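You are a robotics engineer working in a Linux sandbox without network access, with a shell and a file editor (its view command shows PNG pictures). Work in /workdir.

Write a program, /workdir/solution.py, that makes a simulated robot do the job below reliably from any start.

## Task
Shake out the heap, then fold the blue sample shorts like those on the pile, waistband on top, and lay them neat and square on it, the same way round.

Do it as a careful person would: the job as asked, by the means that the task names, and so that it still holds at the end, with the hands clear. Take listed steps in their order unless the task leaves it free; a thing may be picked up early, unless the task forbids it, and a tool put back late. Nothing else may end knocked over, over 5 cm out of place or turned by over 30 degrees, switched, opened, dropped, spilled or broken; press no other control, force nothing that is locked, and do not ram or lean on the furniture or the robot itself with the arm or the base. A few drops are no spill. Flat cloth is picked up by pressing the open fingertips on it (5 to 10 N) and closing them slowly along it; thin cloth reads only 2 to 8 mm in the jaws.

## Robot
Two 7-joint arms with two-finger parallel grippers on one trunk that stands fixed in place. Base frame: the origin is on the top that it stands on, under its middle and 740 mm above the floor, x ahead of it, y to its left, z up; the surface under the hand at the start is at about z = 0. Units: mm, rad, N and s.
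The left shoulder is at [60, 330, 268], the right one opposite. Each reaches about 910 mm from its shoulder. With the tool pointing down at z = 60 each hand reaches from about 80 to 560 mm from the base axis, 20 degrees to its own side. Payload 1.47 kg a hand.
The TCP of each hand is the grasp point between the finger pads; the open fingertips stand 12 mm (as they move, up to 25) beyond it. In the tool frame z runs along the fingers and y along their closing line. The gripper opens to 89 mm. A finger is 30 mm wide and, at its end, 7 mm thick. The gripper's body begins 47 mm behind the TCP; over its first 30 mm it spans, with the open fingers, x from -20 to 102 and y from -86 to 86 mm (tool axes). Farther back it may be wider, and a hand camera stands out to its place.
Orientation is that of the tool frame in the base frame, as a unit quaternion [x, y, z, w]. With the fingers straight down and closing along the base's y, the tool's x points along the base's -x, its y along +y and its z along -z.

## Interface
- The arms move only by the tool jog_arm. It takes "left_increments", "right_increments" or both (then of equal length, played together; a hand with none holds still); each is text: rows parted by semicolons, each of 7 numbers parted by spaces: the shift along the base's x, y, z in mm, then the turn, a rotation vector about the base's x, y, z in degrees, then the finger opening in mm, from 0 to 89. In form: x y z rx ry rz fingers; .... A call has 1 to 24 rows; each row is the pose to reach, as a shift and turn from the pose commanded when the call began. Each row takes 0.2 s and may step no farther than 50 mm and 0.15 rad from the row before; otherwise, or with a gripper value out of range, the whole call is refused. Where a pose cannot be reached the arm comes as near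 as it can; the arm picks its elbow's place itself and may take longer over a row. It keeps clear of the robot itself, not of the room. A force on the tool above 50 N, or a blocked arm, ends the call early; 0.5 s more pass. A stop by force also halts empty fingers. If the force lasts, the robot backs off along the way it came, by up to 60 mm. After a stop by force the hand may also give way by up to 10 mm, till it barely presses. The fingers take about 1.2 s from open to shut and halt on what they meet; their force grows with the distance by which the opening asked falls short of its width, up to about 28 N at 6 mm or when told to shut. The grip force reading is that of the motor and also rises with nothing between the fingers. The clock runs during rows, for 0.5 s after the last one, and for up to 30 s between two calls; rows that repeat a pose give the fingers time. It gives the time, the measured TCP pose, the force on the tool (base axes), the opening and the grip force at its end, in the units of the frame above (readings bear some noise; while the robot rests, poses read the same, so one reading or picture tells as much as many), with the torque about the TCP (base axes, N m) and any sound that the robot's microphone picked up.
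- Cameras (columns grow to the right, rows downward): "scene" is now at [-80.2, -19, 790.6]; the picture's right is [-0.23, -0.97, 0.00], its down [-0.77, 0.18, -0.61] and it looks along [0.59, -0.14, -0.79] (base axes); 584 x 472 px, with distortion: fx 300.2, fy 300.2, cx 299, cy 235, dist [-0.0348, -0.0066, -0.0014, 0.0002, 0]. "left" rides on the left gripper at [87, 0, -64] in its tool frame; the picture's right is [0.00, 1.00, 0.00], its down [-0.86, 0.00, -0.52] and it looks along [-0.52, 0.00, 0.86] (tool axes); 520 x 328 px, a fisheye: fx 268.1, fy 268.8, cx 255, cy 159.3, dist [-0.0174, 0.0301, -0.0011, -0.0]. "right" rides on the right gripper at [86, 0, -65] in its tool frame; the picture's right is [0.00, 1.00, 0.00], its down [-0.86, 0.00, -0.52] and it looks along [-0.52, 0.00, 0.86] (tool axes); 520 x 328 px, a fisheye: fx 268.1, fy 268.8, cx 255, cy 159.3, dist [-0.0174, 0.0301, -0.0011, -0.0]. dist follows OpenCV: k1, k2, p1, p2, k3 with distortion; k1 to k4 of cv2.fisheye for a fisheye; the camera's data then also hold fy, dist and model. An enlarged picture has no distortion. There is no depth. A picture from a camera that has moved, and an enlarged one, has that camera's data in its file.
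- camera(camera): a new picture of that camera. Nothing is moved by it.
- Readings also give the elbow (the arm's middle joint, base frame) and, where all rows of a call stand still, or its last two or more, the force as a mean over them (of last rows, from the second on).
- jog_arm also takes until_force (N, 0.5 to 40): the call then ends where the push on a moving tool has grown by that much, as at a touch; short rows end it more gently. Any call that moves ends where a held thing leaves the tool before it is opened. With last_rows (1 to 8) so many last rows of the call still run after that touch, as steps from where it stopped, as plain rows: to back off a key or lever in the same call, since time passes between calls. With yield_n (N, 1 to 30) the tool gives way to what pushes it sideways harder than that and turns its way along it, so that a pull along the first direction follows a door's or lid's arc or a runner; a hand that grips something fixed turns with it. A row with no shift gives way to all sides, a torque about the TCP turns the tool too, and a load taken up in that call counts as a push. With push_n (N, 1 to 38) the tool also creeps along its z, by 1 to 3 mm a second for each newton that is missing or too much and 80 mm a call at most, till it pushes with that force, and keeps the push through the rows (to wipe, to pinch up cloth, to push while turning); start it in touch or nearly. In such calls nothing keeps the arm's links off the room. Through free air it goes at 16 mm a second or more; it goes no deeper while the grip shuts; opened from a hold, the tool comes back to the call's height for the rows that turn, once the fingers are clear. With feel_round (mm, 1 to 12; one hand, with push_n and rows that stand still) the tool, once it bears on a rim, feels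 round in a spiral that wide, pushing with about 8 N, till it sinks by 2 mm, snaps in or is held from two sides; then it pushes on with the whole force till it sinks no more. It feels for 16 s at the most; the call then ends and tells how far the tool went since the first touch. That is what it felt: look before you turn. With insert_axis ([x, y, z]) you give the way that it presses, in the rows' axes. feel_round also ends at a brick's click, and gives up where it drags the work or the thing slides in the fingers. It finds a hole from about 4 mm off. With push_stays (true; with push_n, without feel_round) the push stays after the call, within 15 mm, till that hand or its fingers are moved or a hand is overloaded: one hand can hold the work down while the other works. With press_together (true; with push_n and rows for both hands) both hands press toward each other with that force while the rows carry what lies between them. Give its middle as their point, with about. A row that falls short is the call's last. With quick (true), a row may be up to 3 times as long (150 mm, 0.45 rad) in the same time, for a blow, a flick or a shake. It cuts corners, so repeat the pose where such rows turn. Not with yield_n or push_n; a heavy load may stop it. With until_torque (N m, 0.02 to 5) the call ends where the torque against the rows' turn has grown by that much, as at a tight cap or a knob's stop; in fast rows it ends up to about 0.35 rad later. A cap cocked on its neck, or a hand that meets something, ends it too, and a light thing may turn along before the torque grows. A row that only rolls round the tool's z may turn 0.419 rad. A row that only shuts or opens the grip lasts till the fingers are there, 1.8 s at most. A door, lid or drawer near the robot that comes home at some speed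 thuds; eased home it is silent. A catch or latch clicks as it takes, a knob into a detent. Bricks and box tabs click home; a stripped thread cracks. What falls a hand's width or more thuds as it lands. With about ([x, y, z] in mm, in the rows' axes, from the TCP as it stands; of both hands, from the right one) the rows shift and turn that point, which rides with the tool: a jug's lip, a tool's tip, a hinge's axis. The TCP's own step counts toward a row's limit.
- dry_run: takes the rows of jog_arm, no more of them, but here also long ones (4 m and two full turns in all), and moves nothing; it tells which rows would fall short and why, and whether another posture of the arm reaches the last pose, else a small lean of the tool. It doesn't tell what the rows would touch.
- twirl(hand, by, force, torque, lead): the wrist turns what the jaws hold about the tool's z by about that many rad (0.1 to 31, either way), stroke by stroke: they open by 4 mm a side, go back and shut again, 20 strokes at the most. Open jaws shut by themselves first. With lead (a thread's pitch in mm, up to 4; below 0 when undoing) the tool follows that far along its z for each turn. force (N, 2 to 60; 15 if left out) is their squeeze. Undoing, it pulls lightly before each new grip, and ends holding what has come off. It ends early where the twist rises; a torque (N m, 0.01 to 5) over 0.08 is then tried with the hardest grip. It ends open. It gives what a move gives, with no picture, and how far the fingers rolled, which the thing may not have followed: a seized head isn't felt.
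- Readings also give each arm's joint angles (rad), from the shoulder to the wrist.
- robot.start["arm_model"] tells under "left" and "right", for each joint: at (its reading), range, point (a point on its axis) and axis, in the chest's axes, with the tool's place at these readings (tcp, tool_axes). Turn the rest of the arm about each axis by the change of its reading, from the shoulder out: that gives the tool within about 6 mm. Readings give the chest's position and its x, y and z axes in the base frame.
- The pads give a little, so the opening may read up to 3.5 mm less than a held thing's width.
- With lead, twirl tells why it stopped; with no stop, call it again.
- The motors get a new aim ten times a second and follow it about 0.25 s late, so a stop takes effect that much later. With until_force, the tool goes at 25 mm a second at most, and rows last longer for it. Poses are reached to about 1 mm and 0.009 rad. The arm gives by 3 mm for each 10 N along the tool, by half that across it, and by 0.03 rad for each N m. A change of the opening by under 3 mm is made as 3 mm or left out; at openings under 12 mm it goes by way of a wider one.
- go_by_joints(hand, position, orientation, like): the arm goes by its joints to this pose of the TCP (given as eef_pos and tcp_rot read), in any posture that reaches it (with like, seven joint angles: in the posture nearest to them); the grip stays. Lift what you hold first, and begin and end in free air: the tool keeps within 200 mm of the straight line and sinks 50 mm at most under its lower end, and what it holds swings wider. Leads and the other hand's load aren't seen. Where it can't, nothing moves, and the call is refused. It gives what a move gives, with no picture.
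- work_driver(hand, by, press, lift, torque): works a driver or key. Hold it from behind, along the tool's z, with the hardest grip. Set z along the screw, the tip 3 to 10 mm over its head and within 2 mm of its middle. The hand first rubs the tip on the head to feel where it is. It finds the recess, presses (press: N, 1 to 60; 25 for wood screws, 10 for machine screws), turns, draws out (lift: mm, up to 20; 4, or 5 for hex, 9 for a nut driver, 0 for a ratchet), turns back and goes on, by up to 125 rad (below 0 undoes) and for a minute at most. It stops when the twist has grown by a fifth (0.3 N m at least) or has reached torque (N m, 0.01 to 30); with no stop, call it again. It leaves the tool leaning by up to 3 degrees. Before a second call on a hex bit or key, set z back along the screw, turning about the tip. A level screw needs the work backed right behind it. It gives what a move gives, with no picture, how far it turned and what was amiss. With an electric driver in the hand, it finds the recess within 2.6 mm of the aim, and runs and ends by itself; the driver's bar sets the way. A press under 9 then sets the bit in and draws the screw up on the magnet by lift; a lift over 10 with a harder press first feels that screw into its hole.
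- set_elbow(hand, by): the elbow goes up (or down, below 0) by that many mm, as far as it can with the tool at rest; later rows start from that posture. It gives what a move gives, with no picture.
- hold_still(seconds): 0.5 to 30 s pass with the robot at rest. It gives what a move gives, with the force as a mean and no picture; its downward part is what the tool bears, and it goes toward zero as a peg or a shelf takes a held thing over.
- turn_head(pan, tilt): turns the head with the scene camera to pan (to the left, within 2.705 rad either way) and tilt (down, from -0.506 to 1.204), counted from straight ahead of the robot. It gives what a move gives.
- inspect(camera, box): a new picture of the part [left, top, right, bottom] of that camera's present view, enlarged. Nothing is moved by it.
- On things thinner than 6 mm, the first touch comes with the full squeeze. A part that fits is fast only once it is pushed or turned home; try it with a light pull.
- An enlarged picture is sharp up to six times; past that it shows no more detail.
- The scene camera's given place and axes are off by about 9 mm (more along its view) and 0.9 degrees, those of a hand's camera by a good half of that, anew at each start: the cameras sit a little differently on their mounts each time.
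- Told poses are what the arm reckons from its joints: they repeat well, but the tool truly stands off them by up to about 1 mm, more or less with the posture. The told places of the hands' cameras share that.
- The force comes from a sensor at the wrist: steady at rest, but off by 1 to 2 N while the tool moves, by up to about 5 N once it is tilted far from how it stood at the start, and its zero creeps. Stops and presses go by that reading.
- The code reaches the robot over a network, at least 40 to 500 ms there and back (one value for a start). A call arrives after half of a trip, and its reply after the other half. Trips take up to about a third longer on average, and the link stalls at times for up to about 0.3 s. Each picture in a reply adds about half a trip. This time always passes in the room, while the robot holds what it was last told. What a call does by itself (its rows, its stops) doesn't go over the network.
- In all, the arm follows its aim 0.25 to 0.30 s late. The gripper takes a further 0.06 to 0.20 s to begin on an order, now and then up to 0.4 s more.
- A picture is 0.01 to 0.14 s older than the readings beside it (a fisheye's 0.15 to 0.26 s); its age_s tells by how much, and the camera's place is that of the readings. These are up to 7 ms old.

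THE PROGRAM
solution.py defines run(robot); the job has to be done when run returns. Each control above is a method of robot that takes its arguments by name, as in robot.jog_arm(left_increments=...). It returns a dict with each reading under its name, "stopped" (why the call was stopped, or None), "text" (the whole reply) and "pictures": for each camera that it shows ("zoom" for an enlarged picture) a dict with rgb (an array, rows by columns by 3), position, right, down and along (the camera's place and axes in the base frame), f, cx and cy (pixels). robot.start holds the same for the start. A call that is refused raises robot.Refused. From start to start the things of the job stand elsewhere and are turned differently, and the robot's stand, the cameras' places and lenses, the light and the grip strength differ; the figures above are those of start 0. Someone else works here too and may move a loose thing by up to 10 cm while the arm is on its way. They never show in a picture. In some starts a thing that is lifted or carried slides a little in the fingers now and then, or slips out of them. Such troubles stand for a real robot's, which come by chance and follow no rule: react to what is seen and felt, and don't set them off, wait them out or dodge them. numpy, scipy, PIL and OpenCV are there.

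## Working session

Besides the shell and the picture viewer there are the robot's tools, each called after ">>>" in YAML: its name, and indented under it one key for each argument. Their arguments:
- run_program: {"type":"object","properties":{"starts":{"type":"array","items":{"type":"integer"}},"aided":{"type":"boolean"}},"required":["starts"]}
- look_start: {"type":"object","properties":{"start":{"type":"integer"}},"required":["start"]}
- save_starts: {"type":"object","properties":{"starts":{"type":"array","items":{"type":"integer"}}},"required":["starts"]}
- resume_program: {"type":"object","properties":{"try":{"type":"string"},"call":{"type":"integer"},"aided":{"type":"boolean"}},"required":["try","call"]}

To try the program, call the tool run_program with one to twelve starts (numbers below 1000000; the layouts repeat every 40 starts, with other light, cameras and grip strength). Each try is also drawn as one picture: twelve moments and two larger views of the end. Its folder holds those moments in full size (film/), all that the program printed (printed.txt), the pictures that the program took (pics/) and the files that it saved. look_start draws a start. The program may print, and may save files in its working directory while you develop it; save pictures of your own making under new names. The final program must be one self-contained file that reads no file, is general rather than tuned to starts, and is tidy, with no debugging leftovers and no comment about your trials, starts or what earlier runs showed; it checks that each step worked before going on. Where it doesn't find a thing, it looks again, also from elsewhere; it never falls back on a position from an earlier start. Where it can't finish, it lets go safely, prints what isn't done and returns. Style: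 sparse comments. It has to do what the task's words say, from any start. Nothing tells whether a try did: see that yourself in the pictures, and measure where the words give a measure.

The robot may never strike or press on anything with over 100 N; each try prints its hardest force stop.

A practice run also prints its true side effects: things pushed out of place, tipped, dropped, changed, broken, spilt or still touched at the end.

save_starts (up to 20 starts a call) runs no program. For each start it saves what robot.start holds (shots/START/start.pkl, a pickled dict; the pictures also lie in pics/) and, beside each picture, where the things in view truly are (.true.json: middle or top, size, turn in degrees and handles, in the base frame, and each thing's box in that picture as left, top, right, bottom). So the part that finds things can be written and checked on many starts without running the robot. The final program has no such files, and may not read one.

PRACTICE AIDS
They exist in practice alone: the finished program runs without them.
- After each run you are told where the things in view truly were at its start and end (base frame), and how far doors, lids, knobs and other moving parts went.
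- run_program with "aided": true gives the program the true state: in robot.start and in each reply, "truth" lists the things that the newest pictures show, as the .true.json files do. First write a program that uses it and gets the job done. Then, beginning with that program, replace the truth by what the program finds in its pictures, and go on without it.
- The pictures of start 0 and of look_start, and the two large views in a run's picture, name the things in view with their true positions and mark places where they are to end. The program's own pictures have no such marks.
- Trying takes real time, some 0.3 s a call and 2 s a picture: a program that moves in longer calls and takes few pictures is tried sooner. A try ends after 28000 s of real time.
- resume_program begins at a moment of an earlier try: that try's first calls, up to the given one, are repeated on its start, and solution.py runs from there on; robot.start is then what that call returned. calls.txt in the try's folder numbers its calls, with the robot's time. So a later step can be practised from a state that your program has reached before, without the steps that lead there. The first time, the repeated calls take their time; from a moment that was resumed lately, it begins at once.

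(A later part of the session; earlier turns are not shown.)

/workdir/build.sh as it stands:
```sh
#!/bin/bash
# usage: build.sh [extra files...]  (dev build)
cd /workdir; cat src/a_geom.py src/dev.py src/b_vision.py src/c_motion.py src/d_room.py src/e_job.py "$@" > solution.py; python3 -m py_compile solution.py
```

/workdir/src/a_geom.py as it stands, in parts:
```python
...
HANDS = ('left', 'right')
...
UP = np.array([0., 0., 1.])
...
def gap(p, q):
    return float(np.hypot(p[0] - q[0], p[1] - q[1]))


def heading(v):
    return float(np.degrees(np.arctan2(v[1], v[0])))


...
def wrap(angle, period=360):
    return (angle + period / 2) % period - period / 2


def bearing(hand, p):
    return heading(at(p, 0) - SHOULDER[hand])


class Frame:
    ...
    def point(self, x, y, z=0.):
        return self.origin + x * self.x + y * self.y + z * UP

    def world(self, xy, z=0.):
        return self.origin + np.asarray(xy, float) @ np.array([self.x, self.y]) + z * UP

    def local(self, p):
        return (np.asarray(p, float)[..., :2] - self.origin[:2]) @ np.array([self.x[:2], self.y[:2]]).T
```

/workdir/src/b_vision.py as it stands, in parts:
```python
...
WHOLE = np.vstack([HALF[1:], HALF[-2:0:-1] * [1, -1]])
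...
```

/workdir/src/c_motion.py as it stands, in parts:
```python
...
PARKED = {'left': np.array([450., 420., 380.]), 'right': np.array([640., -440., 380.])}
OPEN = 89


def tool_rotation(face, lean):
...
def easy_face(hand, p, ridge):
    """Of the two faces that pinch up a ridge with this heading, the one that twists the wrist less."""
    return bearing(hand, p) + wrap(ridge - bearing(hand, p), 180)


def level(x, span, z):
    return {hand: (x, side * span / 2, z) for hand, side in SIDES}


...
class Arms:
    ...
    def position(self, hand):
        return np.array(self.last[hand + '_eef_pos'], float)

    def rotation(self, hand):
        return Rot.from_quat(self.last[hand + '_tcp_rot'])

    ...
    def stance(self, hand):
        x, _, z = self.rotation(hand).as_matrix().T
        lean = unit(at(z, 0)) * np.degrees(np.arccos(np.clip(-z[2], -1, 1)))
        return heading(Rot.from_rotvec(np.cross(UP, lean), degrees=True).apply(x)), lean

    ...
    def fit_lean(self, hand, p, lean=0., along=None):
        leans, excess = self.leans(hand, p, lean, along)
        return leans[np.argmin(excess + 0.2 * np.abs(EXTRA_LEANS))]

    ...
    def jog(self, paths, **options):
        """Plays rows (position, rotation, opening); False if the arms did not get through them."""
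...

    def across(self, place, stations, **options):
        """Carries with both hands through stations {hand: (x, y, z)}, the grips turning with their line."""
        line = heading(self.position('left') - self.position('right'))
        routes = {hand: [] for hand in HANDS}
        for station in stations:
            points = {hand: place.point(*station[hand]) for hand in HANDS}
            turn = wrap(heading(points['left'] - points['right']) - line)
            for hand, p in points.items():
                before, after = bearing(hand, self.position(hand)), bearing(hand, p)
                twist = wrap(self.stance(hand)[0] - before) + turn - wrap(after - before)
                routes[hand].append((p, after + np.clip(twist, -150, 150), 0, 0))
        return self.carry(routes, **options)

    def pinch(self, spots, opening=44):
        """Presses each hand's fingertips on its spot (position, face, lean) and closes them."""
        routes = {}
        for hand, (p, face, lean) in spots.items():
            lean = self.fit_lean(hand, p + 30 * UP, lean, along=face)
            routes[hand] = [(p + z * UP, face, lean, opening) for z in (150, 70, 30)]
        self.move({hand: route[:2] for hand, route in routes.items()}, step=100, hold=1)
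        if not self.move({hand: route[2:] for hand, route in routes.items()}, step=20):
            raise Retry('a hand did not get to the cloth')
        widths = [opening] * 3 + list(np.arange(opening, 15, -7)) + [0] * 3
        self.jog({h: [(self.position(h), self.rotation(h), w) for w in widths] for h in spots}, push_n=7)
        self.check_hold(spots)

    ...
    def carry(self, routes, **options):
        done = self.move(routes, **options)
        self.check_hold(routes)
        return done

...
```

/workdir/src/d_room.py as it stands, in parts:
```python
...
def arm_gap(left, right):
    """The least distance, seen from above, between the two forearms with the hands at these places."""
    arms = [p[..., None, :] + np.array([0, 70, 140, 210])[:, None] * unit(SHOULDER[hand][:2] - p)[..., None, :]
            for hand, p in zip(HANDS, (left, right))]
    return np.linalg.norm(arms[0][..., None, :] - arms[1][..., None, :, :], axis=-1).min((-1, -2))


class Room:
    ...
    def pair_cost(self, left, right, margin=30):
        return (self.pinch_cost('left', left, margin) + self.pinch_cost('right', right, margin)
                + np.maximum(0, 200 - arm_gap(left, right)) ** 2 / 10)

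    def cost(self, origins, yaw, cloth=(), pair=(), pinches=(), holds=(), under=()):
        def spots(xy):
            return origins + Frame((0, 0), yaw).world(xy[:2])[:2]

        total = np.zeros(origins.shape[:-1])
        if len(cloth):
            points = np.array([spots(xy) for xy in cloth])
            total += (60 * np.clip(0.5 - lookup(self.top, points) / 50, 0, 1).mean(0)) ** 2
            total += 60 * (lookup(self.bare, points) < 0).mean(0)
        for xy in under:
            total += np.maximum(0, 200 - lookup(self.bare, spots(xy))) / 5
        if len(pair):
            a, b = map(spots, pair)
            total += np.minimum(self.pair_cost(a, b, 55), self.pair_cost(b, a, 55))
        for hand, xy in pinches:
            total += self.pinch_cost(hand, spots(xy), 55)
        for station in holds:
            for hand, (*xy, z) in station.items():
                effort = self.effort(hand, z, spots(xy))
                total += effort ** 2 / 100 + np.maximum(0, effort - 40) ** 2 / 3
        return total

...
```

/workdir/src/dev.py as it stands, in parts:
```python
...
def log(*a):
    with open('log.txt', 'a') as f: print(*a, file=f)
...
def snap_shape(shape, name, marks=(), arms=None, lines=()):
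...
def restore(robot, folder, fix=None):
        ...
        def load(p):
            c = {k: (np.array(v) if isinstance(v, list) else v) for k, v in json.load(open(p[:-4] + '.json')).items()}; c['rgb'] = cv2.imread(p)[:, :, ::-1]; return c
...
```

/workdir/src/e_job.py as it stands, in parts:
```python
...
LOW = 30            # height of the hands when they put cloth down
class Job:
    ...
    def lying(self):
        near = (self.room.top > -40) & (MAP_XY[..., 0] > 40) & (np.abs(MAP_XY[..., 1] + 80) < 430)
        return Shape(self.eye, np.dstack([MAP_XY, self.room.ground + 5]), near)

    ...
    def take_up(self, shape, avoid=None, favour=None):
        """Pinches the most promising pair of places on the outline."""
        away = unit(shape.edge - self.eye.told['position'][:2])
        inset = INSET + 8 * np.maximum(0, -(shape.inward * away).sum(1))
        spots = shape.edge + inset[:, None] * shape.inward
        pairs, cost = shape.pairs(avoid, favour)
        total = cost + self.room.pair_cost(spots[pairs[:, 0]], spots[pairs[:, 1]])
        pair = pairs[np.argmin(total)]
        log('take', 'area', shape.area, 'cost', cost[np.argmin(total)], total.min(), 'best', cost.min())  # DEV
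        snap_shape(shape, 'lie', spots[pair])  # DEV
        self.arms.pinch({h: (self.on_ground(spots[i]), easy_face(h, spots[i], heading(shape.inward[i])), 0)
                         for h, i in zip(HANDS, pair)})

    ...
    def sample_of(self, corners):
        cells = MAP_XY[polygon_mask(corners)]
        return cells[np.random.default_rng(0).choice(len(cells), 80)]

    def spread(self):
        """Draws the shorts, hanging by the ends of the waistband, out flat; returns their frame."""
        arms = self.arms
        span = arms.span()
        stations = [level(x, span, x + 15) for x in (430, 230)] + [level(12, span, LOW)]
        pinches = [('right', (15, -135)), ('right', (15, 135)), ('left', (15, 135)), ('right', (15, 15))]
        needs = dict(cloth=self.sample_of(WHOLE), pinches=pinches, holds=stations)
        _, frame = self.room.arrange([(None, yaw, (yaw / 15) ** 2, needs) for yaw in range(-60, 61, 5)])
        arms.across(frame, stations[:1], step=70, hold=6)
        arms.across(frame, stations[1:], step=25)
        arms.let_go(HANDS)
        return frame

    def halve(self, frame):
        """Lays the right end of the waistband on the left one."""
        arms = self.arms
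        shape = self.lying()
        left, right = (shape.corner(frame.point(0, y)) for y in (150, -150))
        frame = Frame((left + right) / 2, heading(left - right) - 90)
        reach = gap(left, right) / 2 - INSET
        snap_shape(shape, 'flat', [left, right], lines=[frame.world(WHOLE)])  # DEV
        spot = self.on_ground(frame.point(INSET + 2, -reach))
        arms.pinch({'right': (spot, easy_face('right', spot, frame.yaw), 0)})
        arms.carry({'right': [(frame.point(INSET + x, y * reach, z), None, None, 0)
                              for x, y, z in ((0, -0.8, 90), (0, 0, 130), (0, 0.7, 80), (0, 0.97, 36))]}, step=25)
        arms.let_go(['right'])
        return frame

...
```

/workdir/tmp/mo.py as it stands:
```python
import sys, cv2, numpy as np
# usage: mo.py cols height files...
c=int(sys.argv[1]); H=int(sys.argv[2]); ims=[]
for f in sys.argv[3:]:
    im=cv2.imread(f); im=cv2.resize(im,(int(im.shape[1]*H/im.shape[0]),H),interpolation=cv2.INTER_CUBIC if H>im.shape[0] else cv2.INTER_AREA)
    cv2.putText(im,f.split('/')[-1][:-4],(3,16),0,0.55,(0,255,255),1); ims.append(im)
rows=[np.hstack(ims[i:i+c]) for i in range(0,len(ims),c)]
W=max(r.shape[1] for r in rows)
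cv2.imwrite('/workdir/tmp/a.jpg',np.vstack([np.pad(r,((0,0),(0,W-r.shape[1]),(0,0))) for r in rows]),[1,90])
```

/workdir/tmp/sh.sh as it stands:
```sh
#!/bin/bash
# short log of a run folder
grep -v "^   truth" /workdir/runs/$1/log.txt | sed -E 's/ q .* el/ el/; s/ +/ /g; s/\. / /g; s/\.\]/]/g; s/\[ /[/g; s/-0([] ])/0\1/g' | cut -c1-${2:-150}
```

View /workdir/tmp/a.jpg

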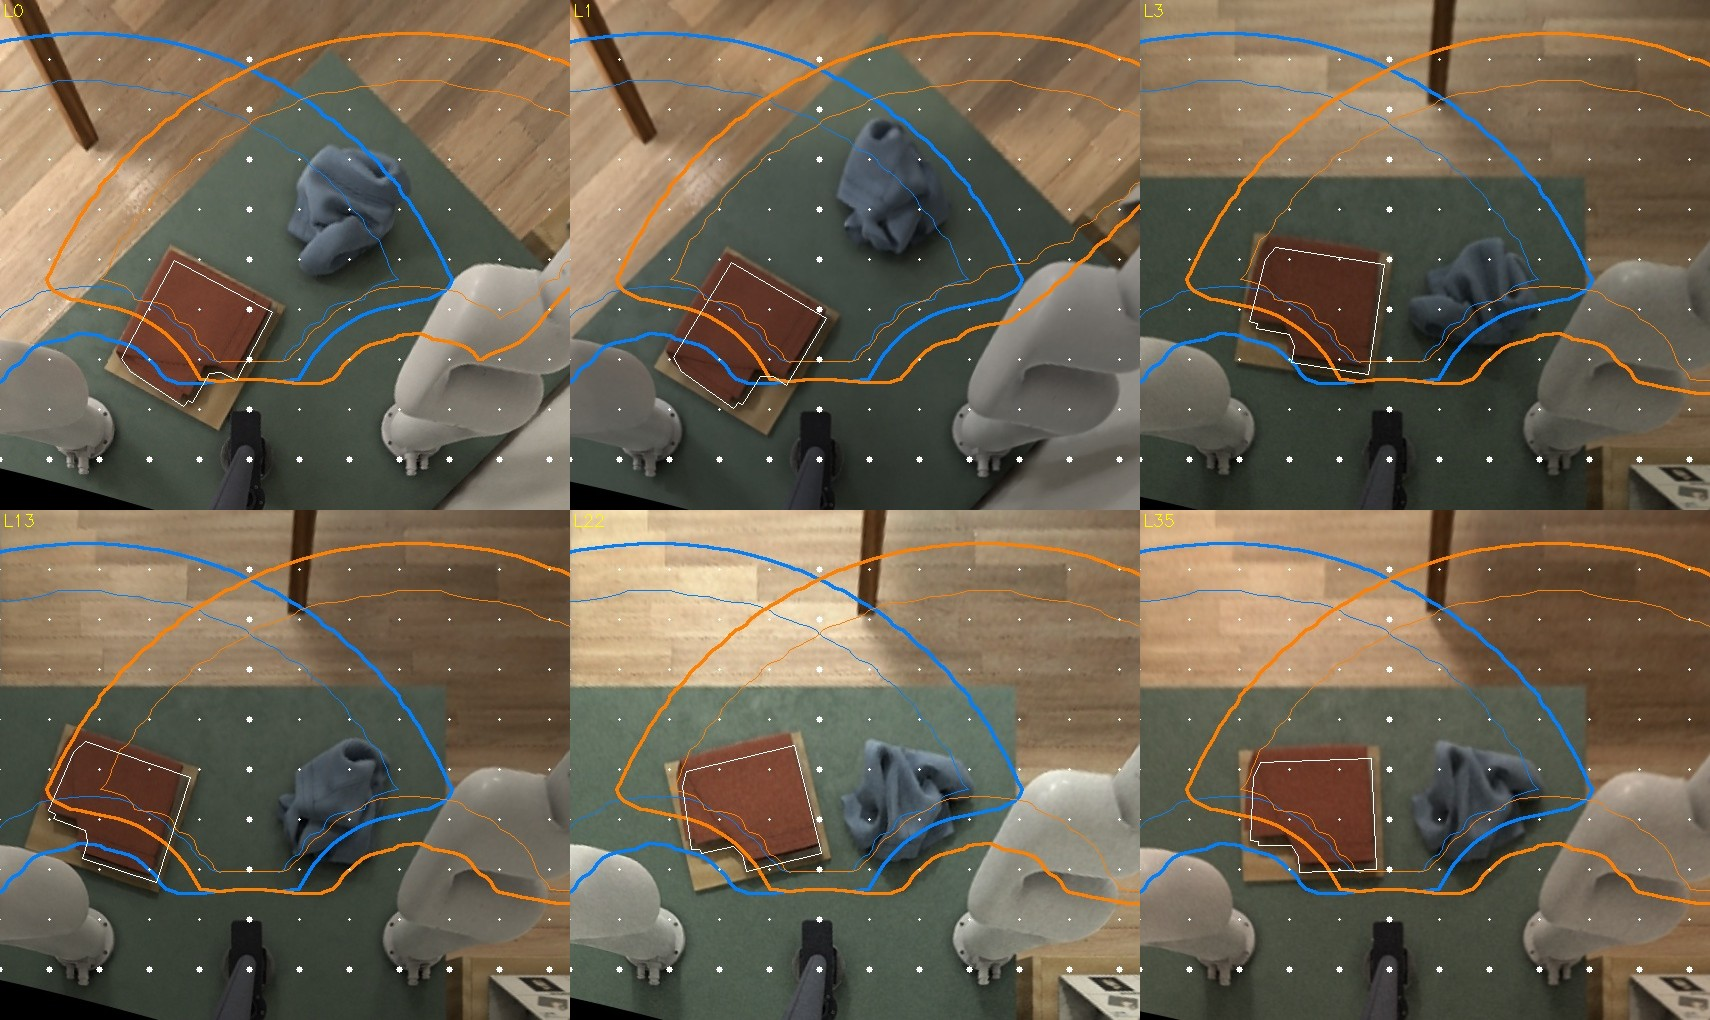

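```bash
cd /workdir; cut -c1-420 runs/020_start0/log.txt | grep -v truth | head -30; cut -c1-250 runs/020_start0/calls.txt | tail -14; python3 - <<'E'
import json,glob,numpy as np
for s in range(40):
    try: d=json.load(open(f'shots/{s}/pics/000_scene.true.json'))
    except: continue
    p=[t for t in d['things'] if t['name']=='folded shorts']
    if not p: print(s,'-'); continue
    t=max(p,key=lambda t:t['centre'][2]); c=np.array(t['centre'][:2]); a=np.radians(t['yaw']); X=np.array([np.cos(a),np.sin(a)]); Y=np.array([-X[1],X[0]])
    f=lambda x,y:(c+x*X+y*Y).round().astype(int).tolist()
    print(s,t['centre'],t['yaw'],t['size'],'L',f(80,113),f(80,-109),'R',f(-108,113),f(-108,-109))
E
```

```text
table [ 812. -160.    0.] 135.0 790.5453813665604 pile [238. 112.   0.] 152.02379503691094 1.390011689242433
arrange 23 Non [ 265. -230.    0.] 15.0
edge at 679.2484442703322
l t90.9 [886.  77. 450.] err [-53. -14.  10.] face -127 [ 52. -17.] F [ 1.  1. -1.] w 3.5 g 27.9 q 0.2 0.7 0.3 0.8 -0.3 0.6 -1.7 el-724 20s
r t90.9 [ 956. -185.  450.] err [-71. -19.  11.] face -35 [54.  8.] F [-0.  0. -1.] w 2.0 g 27.8 q 0.1 1.0 0.1 0.4 -0.1 0.8 0.8 el-355 20s
    ['right hand out of reach, approached as far as the arm can: row 7 (row 7: the arm is stretched; short by 17.0 mm and 0.0 rad)']
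l t93.5 [603.   1.  73.] err [278.  74. 107.] face -123 [ 52. -16.] F [ 1.  1. -0.] w 3.5 g 28.4 q 0.2 1.1 0.1 1.0 -0.4 0.1 -1.5 el-755 31s
r t93.5 [ 673. -261.   73.] err [268.  72. 132.] face -32 [53.  9.] F [-0. -0. -2.] w 2.0 g 27.5 q 0.1 1.4 0.1 0.3 -0.1 0.5 0.7 el-379 31s
    ['right hand out of reach, approached as far as the arm can: row 10 (row 10: the arm is stretched; short by 29.0 mm and 0.0 rad)']
l t95.8 [881.  75. 180.] err [ 0.  1. -3.] face -123 [ 52. -16.] F [1. 1. 0.] w 49.1 g 0.0 q 0.2 1.1 0.1 1.0 -0.4 0.1 -1.5 el-756 40s
r t95.8 [ 941. -189.  204.] err [0. 0. 2.] face -32 [54.  9.] F [-0.  0. -0.] w 49.5 g 0.0 q 0.1 1.4 0.1 0.3 -0.1 0.5 0.7 el-379 40s
l t99.2 [450. 420. 380.] err [-0. -0. -0.] face 13 [0. 0.] F [-0.  0. -0.] w 88.9 g 0.1 q -0.3 -0.3 0.1 1.9 0.0 1.5 -0.0 el-583 44s
r t99.2 [ 640. -440.  380.] err [-0.  1. -0.] face -10 [ 3. -0.] F [-0.  0. -0.] w 88.5 g 0.0 q -0.2 0.4 0.1 1.1 -0.0 1.6 0.0 el-229 44s
50 80.4 s jog_arm
51 81.2 s jog_arm
52 85.5 s jog_arm
53 85.6 s inspect
54 85.7 s inspect
55 85.8 s inspect
56 85.8 s inspect
57 85.9 s inspect
58 87.0 s hold_still
59 90.9 s jog_arm
60 93.5 s jog_arm
61 95.8 s jog_arm
62 99.2 s jog_arm
63 99.3 s inspect
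0 [239.0, 113.0, 30.0] 153.0 [259.0, 230.0, 16.0] L [116, 49] [217, 246] R [284, -37] [385, 161]
1 [234.0, 145.0, 30.0] 150.0 [259.0, 230.0, 16.0] L [108, 87] [219, 279] R [271, -7] [382, 185]
2 -
3 [306.0, 154.0, 30.0] 82.0 [259.0, 230.0, 16.0] L [205, 249] [425, 218] R [179, 63] [399, 32]
4 [306.0, 280.0, 30.0] 74.0 [259.0, 230.0, 16.0] L [219, 388] [433, 327] R [168, 207] [381, 146]
5 [288.0, 97.0, 30.0] 146.0 [259.0, 230.0, 16.0] L [158, 48] [283, 232] R [314, -57] [438, 127]
6 [399.0, 283.0, 30.0] 100.0 [259.0, 230.0, 16.0] L [274, 342] [492, 381] R [306, 157] [525, 196]
7 [325.0, 227.0, 30.0] 66.0 [259.0, 230.0, 16.0] L [254, 346] [457, 256] R [178, 174] [381, 84]
8 [213.0, 167.0, 30.0] 135.0 [259.0, 230.0, 16.0] L [77, 144] [234, 301] R [209, 11] [366, 168]
9 [255.0, 119.0, 30.0] 116.0 [259.0, 230.0, 16.0] L [118, 141] [318, 239] R [201, -28] [400, 70]
10 [301.0, 263.0, 30.0] 67.0 [259.0, 230.0, 16.0] L [228, 381] [433, 294] R [155, 208] [359, 121]
11 [214.0, 157.0, 30.0] 159.0 [259.0, 230.0, 16.0] L [99, 80] [178, 287] R [274, 13] [354, 220]
12 [197.0, 114.0, 30.0] 134.0 [259.0, 230.0, 16.0] L [60, 93] [220, 247] R [191, -42] [350, 112]
13 [325.0, 274.0, 30.0] 73.0 [259.0, 230.0, 16.0] L [240, 384] [453, 319] R [185, 204] [398, 139]
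14 [185.0, 159.0, 30.0] 140.0 [259.0, 230.0, 16.0] L [51, 124] [194, 294] R [195, 3] [338, 173]
15 [332.0, 199.0, 30.0] 108.0 [259.0, 230.0, 16.0] L [200, 240] [411, 309] R [258, 61] [469, 130]
16 [208.0, 138.0, 30.0] 157.0 [259.0, 230.0, 16.0] L [90, 65] [177, 270] R [263, -8] [350, 196]
17 [228.0, 178.0, 30.0] 135.0 [259.0, 230.0, 16.0] L [92, 155] [249, 312] R [224, 22] [381, 179]
18 [275.0, 134.0, 30.0] 128.0 [259.0, 230.0, 16.0] L [137, 127] [312, 264] R [252, -21] [427, 116]
19 [303.0, 99.0, 30.0] 129.0 [259.0, 230.0, 16.0] L [165, 90] [337, 230] R [283, -56] [456, 84]
20 [223.0, 139.0, 30.0] 117.0 [259.0, 230.0, 16.0] L [86, 159] [284, 260] R [171, -9] [369, 92]
21 [259.0, 114.0, 30.0] 142.0 [259.0, 230.0, 16.0] L [126, 74] [263, 249] R [275, -42] [411, 133]
22 [316.0, 148.0, 30.0] 105.0 [259.0, 230.0, 16.0] L [186, 196] [401, 253] R [235, 14] [449, 72]
23 [224.0, 175.0, 30.0] 138.0 [259.0, 230.0, 16.0] L [89, 145] [237, 310] R [229, 19] [377, 184]
24 [253.0, 130.0, 30.0] 123.0 [259.0, 230.0, 16.0] L [115, 136] [301, 256] R [217, -22] [403, 99]
25 [217.0, 174.0, 30.0] 132.0 [259.0, 230.0, 16.0] L [79, 158] [244, 306] R [205, 18] [370, 167]
26 -
27 [176.0, 139.0, 30.0] 144.0 [259.0, 230.0, 16.0] L [45, 95] [175, 274] R [197, -16] [327, 164]
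28 [268.0, 100.0, 30.0] 138.0 [259.0, 230.0, 16.0] L [133, 70] [281, 235] R [273, -56] [421, 109]
29 [214.0, 80.0, 30.0] 142.0 [259.0, 230.0, 16.0] L [81, 40] [218, 215] R [230, -76] [366, 99]
30 [295.0, 148.0, 30.0] 134.0 [259.0, 230.0, 16.0] L [158, 127] [318, 281] R [289, -8] [448, 146]
31 [304.0, 124.0, 30.0] 142.0 [259.0, 230.0, 16.0] L [171, 84] [308, 259] R [320, -32] [456, 143]
32 [321.0, 201.0, 30.0] 67.0 [259.0, 230.0, 16.0] L [248, 319] [453, 232] R [175, 146] [379, 59]
33 [206.0, 128.0, 30.0] 136.0 [259.0, 230.0, 16.0] L [70, 102] [224, 262] R [205, -28] [359, 131]
34 [185.0, 114.0, 30.0] 135.0 [259.0, 230.0, 16.0] L [49, 91] [206, 248] R [181, -42] [338, 115]
35 [313.0, 160.0, 30.0] 93.0 [259.0, 230.0, 16.0] L [196, 234] [418, 246] R [206, 46] [428, 58]
36 [310.0, 218.0, 30.0] 76.0 [259.0, 230.0, 16.0] L [220, 323] [435, 269] R [174, 141] [390, 87]
37 [200.0, 112.0, 30.0] 139.0 [259.0, 230.0, 16.0] L [65, 79] [211, 247] R [207, -44] [353, 123]
38 [288.0, 120.0, 30.0] 144.0 [259.0, 230.0, 16.0] L [157, 76] [287, 255] R [309, -35] [439, 145]
39 [301.0, 83.0, 30.0] 131.0 [259.0, 230.0, 16.0] L [163, 69] [331, 215] R [287, -73] [454, 73]
```

```bash
cd /workdir; cat tmp/kin.py | head -60; python3 - <<'E'
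import pickle
d=pickle.load(open('shots/0/start.pkl','rb'))
import pprint; pprint.pprint(d['arm_model'],width=200,compact=True)
E
grep -h "^ *\[" runs/01[3-9]*/log.txt | cut -c1-330 | sed -E 's/[0-9]+/N/g' | sort | uniq -c | sort -rn | head -20
```

```text
import numpy as np, pickle
from scipy.spatial.transform import Rotation as Rot
from scipy.optimize import least_squares
M=pickle.load(open('/workdir/shots/0/start.pkl','rb'))['arm_model']
def fk(h,q):
    m=M[h]; R=Rot.identity(); t=np.zeros(3); pts=[]
    for i in range(7):
        p=np.array(m['point'][i]); a=np.array(m['axis'][i]); a=a/np.linalg.norm(a)
        pts.append(R.apply(p)+t+[0,0,268])
        r=Rot.from_rotvec(a*(q[i]-m['at'][i]))
        t=R.apply(p-r.apply(p))+t; R=R*r
    return R.apply(m['tcp'])+t+[0,0,268], R*Rot.from_matrix(np.array(m['tool_axes']).T), np.array(pts)
def tool(yaw,az=0,tilt=0):
    a=np.radians(az)
    return Rot.from_rotvec(np.radians(tilt)*np.array([np.sin(a),-np.cos(a),0]))*Rot.from_euler('z',yaw,degrees=True)*Rot.from_quat([0,1,0,0])
SH={'left':np.array([60,330]),'right':np.array([60,-330])}
def azi(h,p): d=np.array(p[:2])-SH[h]; return np.degrees(np.arctan2(d[1],d[0]))
def ik(h,p,R):
    q0=np.array([np.radians(azi(h,p))*(1 if h=='right' else -1),0,0,1.5,0,1.0,0])
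    def f(q):
        P,Q,_=fk(h,q); return np.r_[P-p,(Q*R.inv()).as_rotvec()*300,q[2]*2]
    rg=np.array(M[h]['range']); r=least_squares(f,q0,bounds=(rg[:,0],rg[:,1]))
    return r.x,np.linalg.norm(r.fun[:6]),fk(h,r.x)[2]
if __name__=='__main__':
    np.set_printoptions(precision=2,suppress=True)
    for h,p,t in [('right',[400,-500,350],0),('right',[450,-150,10],0),('right',[200,-150,10],0),('right',[430,-130,700],45),('right',[430,-130,700],60),('right',[430,-130,780],90),('right',[430,-130,180],90),('right',[520,-130,180],90),('right',[330,-150,180],90),('right',[330,-150,700],45),('right',[330,-150,400],0),
       ('left',[430,-130,180],90),('left',[430,-130,780],90),('left',[430,-130,700],70),('left',[520,-130,780],90),('left',[550,-300,10],30),('left',[550,-200,10],0),('left',[400,400,350],0)]:
        a=azi(h,p); q,e,pts=ik(h,np.array(p,float),tool(a+180,a,t))
        print(h,p,t,'err %.1f'%e,q,'elbow',pts[3].round(),'wrist',pts[5].round())
{'left': {'at': [0.88226, -0.10437, 0.06318, 1.75057, 0.00698, 1.49557, -2.19685],
          'axis': [[0.0, 0.0, -1.0], [0.7721, 0.6355, 0.0], [0.0662, -0.0805, -0.9946], [0.8105, 0.5858, 0.0066], [-0.5845, 0.8079, 0.0754], [0.8102, 0.5862, -0.0004], [0.0005, 0.0, 1.0]],
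          'point': [[60.0, 330.0, 0.0], [60.0, 330.0, 0.0], [40.6, 353.6, 291.4], [71.2, 311.2, 296.9], [274.4, 29.5, 348.3], [274.4, 29.5, 348.3], [318.9, -32.1, 251.3]],
          'range': [[-3.05433, 3.05433], [-2.02458, 2.05949], [-3.05433, 3.05433], [-0.05236, 3.15905], [-3.05433, 3.05433], [-1.65806, 3.10669], [-3.05433, 3.05433]],
          'slides': [False, False, False, False, False, False, False],
          'tcp': [318.8, -32.1, 101.5],
          'tool_axes': [[-1.0, -0.0003, 0.0005], [-0.0003, 1.0, 0.0], [-0.0005, 0.0, -1.0]]},
 'right': {'at': [-1.2521, -0.37036, 0.77877, 2.12058, 0.27105, 1.30236, 2.55848],
           'axis': [[0.0, 0.0, 1.0], [0.9496, 0.3133, 0.0], [-0.1134, 0.3437, 0.9322], [0.4708, 0.8448, -0.2542], [0.8052, -0.5292, -0.2674], [0.5501, 0.8351, 0.0039], [0.0003, 0.0044, -1.0]],
           'point': [[60.0, -330.0, 0.0], [60.0, -330.0, 0.0], [26.8, -229.3, 273.2], [72.7, -250.8, 286.7], [376.4, -426.0, 267.1], [376.4, -426.0, 267.1], [439.9, -467.4, 170.0]],
           'range': [[-3.05433, 3.05433], [-2.02458, 2.05949], [-3.05433, 3.05433], [-0.05236, 3.15905], [-3.05433, 3.05433], [-1.65806, 3.10669], [-3.05433, 3.05433]],
           'slides': [False, False, False, False, False, False, False],
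           'tcp': [440.0, -466.7, 20.2],
           'tool_axes': [[-1.0, -0.0005, -0.0003], [-0.0005, 1.0, 0.0044], [0.0003, 0.0044, -1.0]]}}
     19     ["stopped in row N (left hand): the force on the tool changed by as much as was asked; the commanded pose now lies on the row's line, as far along as the tool got"]
     14     ["stopped in row N (right hand): the force on the tool changed by as much as was asked; the commanded pose now lies on the row's line, as far along as the tool got"]
     12     ["left hand out of reach, approached as far as the arm can: row N (row N: the arm would meet the robot's body; short by N.N mm and N.N rad)"]
      8     ['left hand out of reach, approached as far as the arm can: row N (row N: the arm would meet the other arm; short by N.N mm and N.N rad)']
      7     ['the right forearm leant on something, up to N N', 'stopped in row N (right hand): the arm was blocked (forearm on something outside); the commanded pose is now the measured one']
      7     ['right hand out of reach, approached as far as the arm can: row N (row N: the arm would meet the other arm; short by N.N mm and N.N rad)']
      6     ['stopped in row N (left hand): the held thing left the tool; the commanded pose is now the measured one']
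      4     ['the right forearm leant on something, up to N N']
      4     ['stopped in row N (right hand): the held thing left the tool; the commanded pose is now the measured one']
      1     ['the right wrist leant on something, up to N N', 'stopped in row N (right hand): the arm was blocked; the commanded pose is now the measured one']
      1     ['stopped in row N (right hand): the force on the tool passed its limit at N N (the readings are from after the stop) (hand on the other arm); the commanded pose is now the measured one']
      1     ['stopped in row N (right hand): the arm was blocked (hand on the other arm); the commanded pose is now the measured one']
      1     ['stopped in row N (left hand): the force on the tool passed its limit at N N (the readings are from after the stop) (hand on the other arm); the commanded pose is now the measured one']
      1     ['left hand out of reach, approached as far as the arm can: row N (row N: the arm would meet the other arm; short by N.N mm and N.N rad)', 'right hand out of reach, approached as far as the arm can: row N (row N: the arm would meet the other arm; short by N.N mm and N.N rad)', 'stopped in row 
```

```bash
cd /workdir; ls runs/018_start0/film; grep -h -B2 "robot's body" runs/01[3-9]*/log.txt | grep -v "^ *\[" | cut -c1-130 | head -40; python3 tmp/mo.py 2 600 runs/018_start0/film/$(ls runs/018_start0/film | sed -n 4p) runs/018_start0/film/$(ls runs/018_start0/film | tail -1)
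```

```text
00_0s.png
01_15s.png
02_37s.png
03_48s.png
04_58s.png
05_75s.png
06_87s.png
07_103s.png
08_118s.png
09_136s.png
10_152s.png
11_164s.png
l t19.8 [400. 150. 200.] err [ 0. -0. -1.] face -162 [11. -9.] F [-0.  0.  0.] w 43.5 g 0.0 q -0.9 -1.2 1.1 2.5 1.2 1.4 3.1  15s
r t19.8 [ 400. -150.  200.] err [ 0. -0.  0.] face -90 [-0.  9.] F [-0.  0.  0.] w 44.3 g 0.0 q 0.1 -0.3 0.3 2.4 0.3 1.0 1.8  15s
same 0 DRY left hand would fall short: row 1, 2, 3, 4, 5, 6, 7, 8, 9, 10, 11, 12, 13, 14, 15, 16, 17, 18, 19, 20, 21, 22, 23, 24 (
l t20.9 [400. 150. 200.] err [ 0. -1. -0.] face -163 [11. -9.] F [-0.  0.  0.] w 44.0 g 0.0 q -0.9 -1.2 1.1 2.5 1.2 1.4 3.1  16s
r t20.9 [ 400. -150.  200.] err [-0.  0.  0.] face -90 [-0. 10.] F [-0.  0.  0.] w 44.3 g 0.1 q 0.1 -0.3 0.3 2.4 0.3 1.0 1.8  16s
same 12 DRY left hand would fall short: row 1, 2, 3, 4, 5, 6, 7, 8, 9, 10, 11, 12, 13, 14, 15, 16, 17, 18, 19, 20, 21, 22, 23, 24 
l t22.1 [400. 150. 200.] err [ 0. -1. -0.] face -163 [11. -9.] F [ 0.  0. -0.] w 44.0 g 0.1 q -0.9 -1.2 1.1 2.5 1.2 1.4 3.1  17s
r t22.1 [ 400. -150.  200.] err [ 0. -0. -0.] face -90 [-0. 13.] F [-0. -1.  0.] w 44.3 g 0.0 q 0.1 -0.3 0.2 2.5 0.4 0.9 1.7  17s
same 24 DRY left hand would fall short: row 1, 2, 3, 4, 5, 6, 7, 8, 9, 10, 11, 12, 13, 14, 15, 16, 17, 18, 19, 20, 21, 22, 23, 24 
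l t23.2 [400. 150. 200.] err [ 0. -1. -0.] face -163 [11. -9.] F [0. 0. 0.] w 44.0 g 0.1 q -0.9 -1.2 1.1 2.5 1.2 1.4 3.1  18s
r t23.2 [ 400. -150.  200.] err [0. 0. 0.] face -67 [-3. 13.] F [-1. -0. -0.] w 44.3 g 0.1 q 0.2 -0.3 0.2 2.4 0.3 1.0 1.3  18s
in 0 DRY left hand would fall short: row 1, 2, 3, 4, 5, 6, 7, 8, 9, 10, 11, 12, 13, 14, 15, 16, 17, 18, 19, 20, 21, 22, 23, 24 (ro
l t24.5 [400. 150. 200.] err [ 0. -1. -0.] face -163 [11. -9.] F [-0.  0. -0.] w 44.0 g 0.1 q -0.9 -1.2 1.1 2.5 1.2 1.4 3.1  20s
r t24.5 [ 400. -150.  200.] err [ 0.  0. -0.] face -45 [-3. 12.] F [-0. -0.  0.] w 44.3 g 0.0 q 0.2 -0.3 0.1 2.4 0.3 1.0 1.0  20s
in 12 DRY left hand would fall short: row 1, 2, 3, 4, 5, 6, 7, 8, 9, 10, 11, 12, 13, 14, 15, 16, 17, 18, 19, 20, 21, 22, 23, 24 (r
l t25.6 [400. 150. 200.] err [ 0. -1. -0.] face -163 [11. -9.] F [-0.  0.  0.] w 44.0 g 0.0 q -0.9 -1.2 1.1 2.5 1.2 1.4 3.1  21s
r t25.6 [ 400. -150.  200.] err [-0. -1. -0.] face -22 [-0. 13.] F [ 0. -0.  0.] w 44.3 g 0.1 q 0.3 -0.3 0.1 2.5 0.3 0.9 0.6  21s
in 24 DRY left hand would fall short: row 1, 2, 3, 4, 5, 6, 7, 8, 9, 10, 11, 12, 13, 14, 15, 16, 17, 18, 19, 20, 21, 22, 23, 24 (r
l t26.8 [400. 150. 200.] err [ 0. -1. -0.] face -163 [11. -9.] F [-0.  0.  0.] w 44.0 g 0.1 q -0.9 -1.2 1.1 2.5 1.2 1.4 3.1  22s
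r t26.8 [ 400. -150.  200.] err [ 0. -0.  0.] face -20 [-0. 11.] F [0. 0. 0.] w 44.3 g 0.2 q 0.3 -0.3 0.1 2.5 0.3 0.9 0.6  22s
perp 0 DRY left hand would fall short: row 1, 2, 3, 4, 5, 6, 7, 8, 9, 10, 11, 12, 13, 14, 15, 16, 17, 18, 19, 20, 21, 22, 23, 24 (
l t27.9 [400. 150. 200.] err [ 0. -1. -0.] face -163 [11. -9.] F [0. 0. 0.] w 44.0 g 0.2 q -0.9 -1.2 1.1 2.5 1.2 1.4 3.1  23s
r t27.9 [ 400. -150.  200.] err [ 0. -0. -0.] face -17 [-1. 11.] F [-0.  0.  0.] w 44.3 g 0.0 q 0.3 -0.3 0.1 2.5 0.3 0.9 0.5  23s
perp 12 DRY left hand would fall short: row 1, 2, 3, 4, 5, 6, 7, 8, 9, 10, 11, 12, 13, 14, 15, 16, 17, 18, 19, 20, 21, 22, 23, 24 
l t29.1 [400. 150. 200.] err [ 0. -1. -0.] face -163 [11. -9.] F [-0.  0. -0.] w 44.0 g 0.1 q -0.9 -1.2 1.1 2.5 1.2 1.4 3.1  25s
r t29.1 [ 400. -150.  200.] err [-1. -0. -0.] face -15 [-0. 13.] F [-0.  0.  0.] w 44.3 g 0.1 q 0.3 -0.3 0.1 2.5 0.3 0.9 0.5  25s
perp 24 DRY left hand would fall short: row 1, 2, 3, 4, 5, 6, 7, 8, 9, 10, 11, 12, 13, 14, 15, 16, 17, 18, 19, 20, 21, 22, 23, 24 
l t30.7 [400. 150. 200.] err [ 0. -1. -0.] face -163 [11. -9.] F [-0.  0. -0.] w 0.0 g 19.2 q -0.9 -1.2 1.1 2.5 1.2 1.4 3.1  26s
r t30.7 [ 400. -150.  200.] err [-0. -0.  0.] face -13 [-0. 11.] F [-1. -0. -0.] w 0.0 g 20.3 q 0.3 -0.3 0.1 2.5 0.3 0.9 0.5  26s
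perp0 0 DRY left hand would fall short: row 1, 2, 3, 4, 5, 6, 7, 8, 9, 10, 11, 12, 13, 14, 15, 16, 17, 18, 19, 20, 21, 22, 23, 24 
l t31.9 [400. 150. 200.] err [ 0. -1. -0.] face -163 [11. -9.] F [-0.  0.  0.] w 0.0 g 19.6 q -0.9 -1.2 1.1 2.5 1.2 1.4 3.1  28s
r t31.9 [ 400. -150.  200.] err [-0. -0.  0.] face -12 [-1. 11.] F [-0. -0.  0.] w 0.0 g 19.8 q 0.3 -0.3 0.1 2.5 0.3 0.9 0.4  28s
perp0 12 DRY left hand would fall short: row 1, 2, 3, 4, 5, 6, 7, 8, 9, 10, 11, 12, 13, 14, 15, 16, 17, 18, 19, 20, 21, 22, 23, 24
l t33.0 [400. 150. 200.] err [ 0. -1. -0.] face -163 [11. -9.] F [-0.  0.  0.] w 0.0 g 19.8 q -0.9 -1.2 1.1 2.5 1.2 1.4 3.1  29s
r t33.0 [ 400. -150.  200.] err [-0.  1.  0.] face -11 [ 0. 13.] F [-0. -0.  0.] w 0.0 g 20.1 q 0.3 -0.3 0.1 2.5 0.3 0.9 0.4  29s
perp0 24 DRY left hand would fall short: row 1, 2, 3, 4, 5, 6, 7, 8, 9, 10, 11, 12, 13, 14, 15, 16, 17, 18, 19, 20, 21, 22, 23, 24
```

View /workdir/tmp/a.jpg

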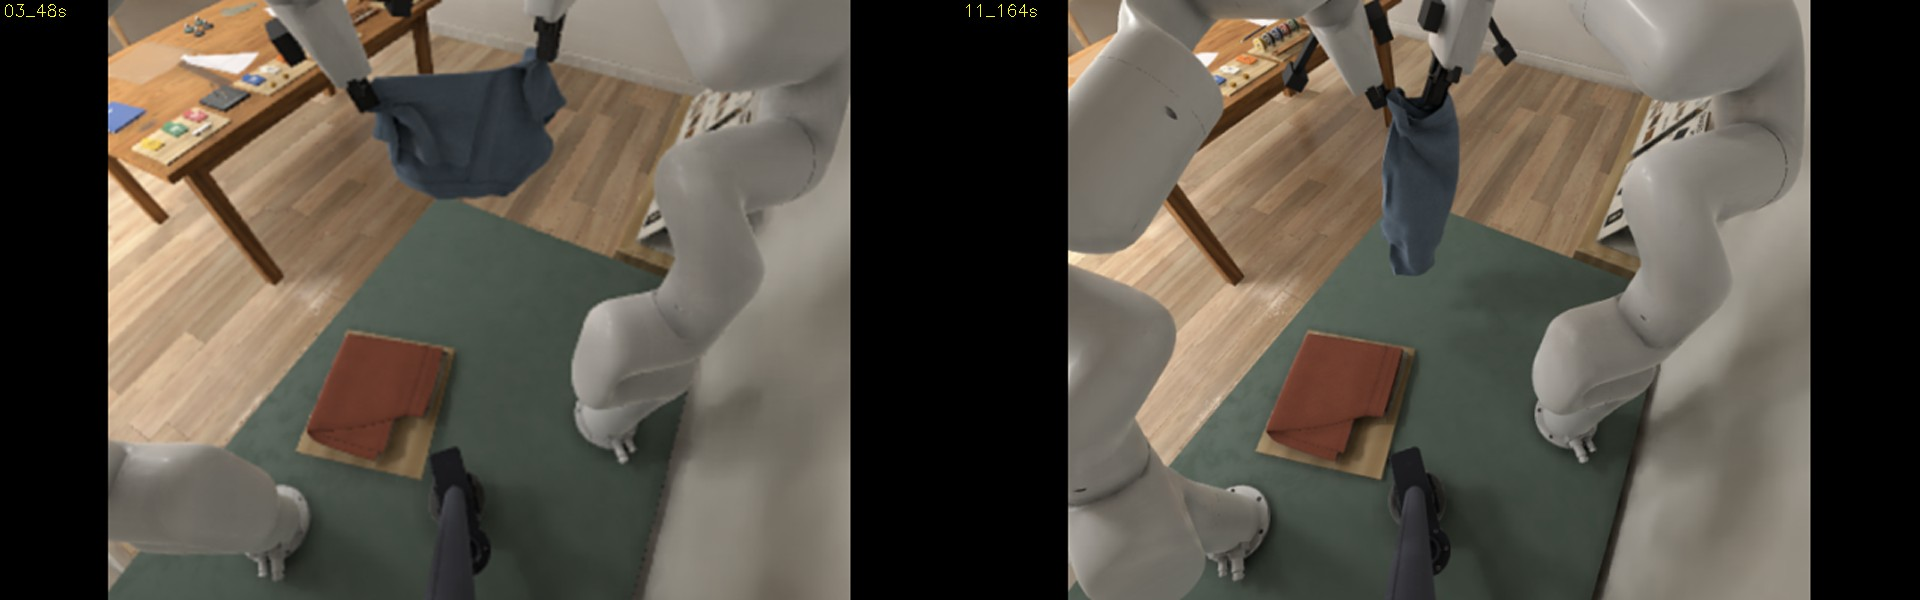

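```bash
cd /workdir; python3 - <<'E'
import re
s=open('src/c_motion.py').read()
old=s[s.index('    def across(self'):s.index('    def pinch(self')]
new='''    def across(self, place, stations, leans=None, **options):
        """Carries with both hands through stations {hand: (x, y, z)}, the grips turning with their line."""
        line = heading(self.position('left') - self.position('right'))
        routes = {hand: [] for hand in HANDS}
        for station, lean in zip(stations, leans or [0] * len(stations)):
            points = {hand: place.point(*station[hand]) for hand in HANDS}
            turn = wrap(heading(points['left'] - points['right']) - line)
            for hand, p in points.items():
                before, after = bearing(hand, self.position(hand)), bearing(hand, p)
                twist = wrap(self.stance(hand)[0] - before) + turn - wrap(after - before)
                routes[hand].append((p, after + np.clip(twist, -MAX_TWIST, MAX_TWIST), lean, 0))
        return self.carry(routes, **options)

'''
s=s.replace(old,new).replace("OPEN = 89\n","OPEN = 89\nMAX_TWIST = 160\n")
s=s.replace('''def level(x''','''def line_faces(holds):
    """Faces for the first of these two-handed holds, along the hands' line, that suit all of them."""
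    lines = np.array([heading(hold['left'] - hold['right']) for hold in holds])

    def twist(hand, flip):
        angles = np.unwrap(lines + flip - [bearing(hand, hold[hand]) for hold in holds], period=360)
        return np.abs(angles - angles[0] + wrap(angles[0])).max()

    flips = [(0, 0), (180, 180), (0, 180)] + [(180, 0)] * (gap(*holds[0].values()) > 260)
    best = min(flips, key=lambda pair: max(map(twist, HANDS, pair)))
    log('twists', [round(twist(h, f)) for h, f in zip(HANDS, best)])  # DEV
    return {hand: lines[0] + flip for hand, flip in zip(HANDS, best)}


def level(x''')
s=s.replace('''    def pinch(self, spots, opening=44):
        """Presses each hand's fingertips on its spot (position, face, lean) and closes them."""
        routes = {}
        for hand, (p, face, lean) in spots.items():
            lean = self.fit_lean(hand, p + 30 * UP, lean, along=face)
''','''    def pinch(self, spots):
        """Presses each hand's fingertips on its spot (position, face, opening) and closes them."""
        routes = {}
        for hand, (p, face, opening) in spots.items():
            lean = self.fit_lean(hand, p + 30 * UP, along=face)
''')
s=s.replace('''        widths = [opening] * 3 + list(np.arange(opening, 15, -7)) + [0] * 3
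        self.jog({h: [(self.position(h), self.rotation(h), w) for w in widths] for h in spots}, push_n=7)
''','''        count = int((max(self.opening[hand] for hand in spots) - 9) / 7)
        self.jog({h: [(self.position(h), self.rotation(h), w)
                      for w in [self.opening[h]] * 3 + list(np.linspace(self.opening[h], 16, count)) + [0] * 3]
                  for h in spots}, push_n=7)
''')
open('src/c_motion.py','w').write(s)
s=open('src/e_job.py').read()
s=s.replace("easy_face(h, spots[i], heading(shape.inward[i])), 0)","easy_face(h, spots[i], heading(shape.inward[i])), 44)")
s=s[:s.index('    def halve(self')].rstrip()+'\n'
s=s.replace('''        pinches = [('right', (15, -135)), ('right', (15, 135)), ('left', (15, 135)), ('right', (15, 15))]
        needs = dict(cloth=self.sample_of(WHOLE), pinches=pinches, holds=stations)
''','''        needs = dict(cloth=self.sample_of(WHOLE), pair=[(15, 0), (375, 0)], holds=stations)
''').replace("stations = [level(x, span, x + 15) for x in (430, 230)] + [level(12, span, LOW)]","stations = [level(x, span, z) for x, z in ((460, 440), (260, 240), (50, LOW + 10), (12, LOW))]")
open('src/e_job.py','w').write(s)
s=open('src/d_room.py').read()
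s=s.replace("np.maximum(0, 200 - arm_gap(left, right)) ** 2 / 10","np.maximum(0, 175 - arm_gap(left, right)) ** 2 / 30")
s=s.replace('''        if len(pair):
            a, b = map(spots, pair)
            total += np.minimum(self.pair_cost(a, b, 55), self.pair_cost(b, a, 55))
''','''        if len(pair):
            a, b = map(spots, pair)
            total += np.minimum(self.pair_cost(a, b, 55), self.pair_cost(b, a, 55))
        if len(grips):
            total += self.pair_cost(*map(spots, grips), 45)
''').replace("pair=(), pinches=()","pair=(), grips=(), pinches=()").replace('''            for hand, (*xy, z) in station.items():
''','''            total += np.maximum(0, 175 - arm_gap(*(spots(station[hand]) for hand in HANDS))) ** 2 / 30
            for hand, (*xy, z) in station.items():
''')
open('src/d_room.py','w').write(s)
E
cat > tmp/x2.py <<'E'


def run(robot):
    job = restore(robot, '015_start0', [3, 4, -2, 0, -11, 3]); arms = job.arms
    frame = job.spread()
    shape = job.lying()
    snap_shape(shape, 'flat', shape.edge[shape.corners], lines=[frame.world(WHOLE)])
    log(frame.local(shape.edge[shape.corners]))
E
./build.sh tmp/x2.py; sed -n 50,64p runs/015_start0/calls.txt
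```

```text
50 80.4 s jog_arm
51 81.2 s jog_arm
52 85.5 s jog_arm
53 85.6 s inspect
54 85.7 s inspect
55 85.8 s inspect
56 85.8 s inspect
57 85.9 s inspect
58 88.4 s jog_arm
59 91.4 s jog_arm
60 93.0 s jog_arm
61 95.9 s jog_arm
62 96.0 s inspect
63 96.1 s inspect
```

>>> resume_program:
  try: "015_start0"
  call: 57
  aided: true

```text
start 0: the program ran to its end; ended at 104 s after 11 calls; force stops 0; side effects: none; picture: runs/021_start0/film.png
truly, at the start (base frame, mm): blue sample shorts middle [486.0, -188.0, 32.0], its own corners (two of the hem, then the upper outer ends) [[429.0, -188.0, 1.0], [538.0, -258.0, 2.0], [548.0, -199.0, 2.0], [459.0, -96.0, 1.0]], the middle of its top edge [565.0, -115.0, 4.0], 23% lying open; folded shorts middle [239.0, 113.0, 30.0], turned 153.0 degrees; folded shorts middle [242.0, 105.0, 14.0], turned 151.0 degrees; sample board middle [241.0, 107.0, 3.0], turned 152.0 degrees; graded nest leaflet middle [541.0, -827.0, 120.0], turned 135.0 degrees
truly, at the end (base frame, mm): blue sample shorts middle [406.0, -120.0, 9.0], its own corners (two of the hem, then the upper outer ends) [[457.0, 148.0, 6.0], [678.0, -235.0, 16.0], [315.0, -320.0, 24.0], [212.0, -69.0, 39.0]], the middle of its top edge [246.0, -195.0, 9.0], 81% lying open
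```

```bash
cd /workdir; tmp/sh.sh 021_start0; cat runs/021_start0/calls.txt | tail -12
```

```text
table [812 -160 0] 135.0 790.5453813665604 pile [238 112 0] 152.02379503691094 1.390011689242433
arrange 27 Non [265 -200 0] 25.0
l t90.5 [624 118 440] err [0 1 0] face -116 [13 -5] F [1 0 -1] w 3.5 g 27.8 el-682 16s
r t90.5 [739 -129 440] err [-1 1 0] face -24 [31 9] F [0 0 -1] w 2.0 g 27.9 el-285 16s
l t95.9 [253 -56 40] err [-1 -1 1] face -116 [0 0] F [2 0 2] w 3.5 g 28.3 el-609 42s
r t95.9 [368 -302 40] err [0 -1 1] face -24 [0 0] F [0 1 0] w 2.0 g 27.7 el-153 42s
l t96.9 [218 -72 30] err [3 -1 4] face -116 [0 0] F [3 1 8] w 3.9 g 27.6 el-602 48s
r t96.9 [333 -318 30] err [2 1 4] face -24 [-4 0] F [2 2 7] w 2.0 g 27.8 el-145 48s
l t99.8 [221 -73 34] err [0 -1 2] face -116 [0 0] F [0 1 0] w 49.1 g 0.1 el-602 58s
r t99.8 [335 -317 34] err [0 0 1] face -24 [-4 0] F [0 0 0] w 49.5 g 0.1 el-144 58s
l t103.2 [450 420 380] err [-2 2 -6] face 13 [0 -1] F [0 0 0] w 88.9 g 0.0 el-583 66s
r t103.2 [640 -440 380] err [-1 0 -6] face -11 [3 -1] F [0 0 0] w 88.9 g 0.1 el-234 66s
[[-11 135]
 [-5 -137]
 [378 -214]
 [367 -21]
 [346 53]
 [355 106]
 [344 191]
 [329 239]
 [218 225]]
57 85.9 s inspect
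58 87.0 s hold_still
59 90.5 s jog_arm
60 95.9 s jog_arm
61 96.9 s jog_arm
62 99.8 s jog_arm
63 103.2 s jog_arm
64 103.2 s inspect
65 103.5 s inspect
66 103.6 s inspect
67 103.7 s inspect
68 103.7 s inspect
```

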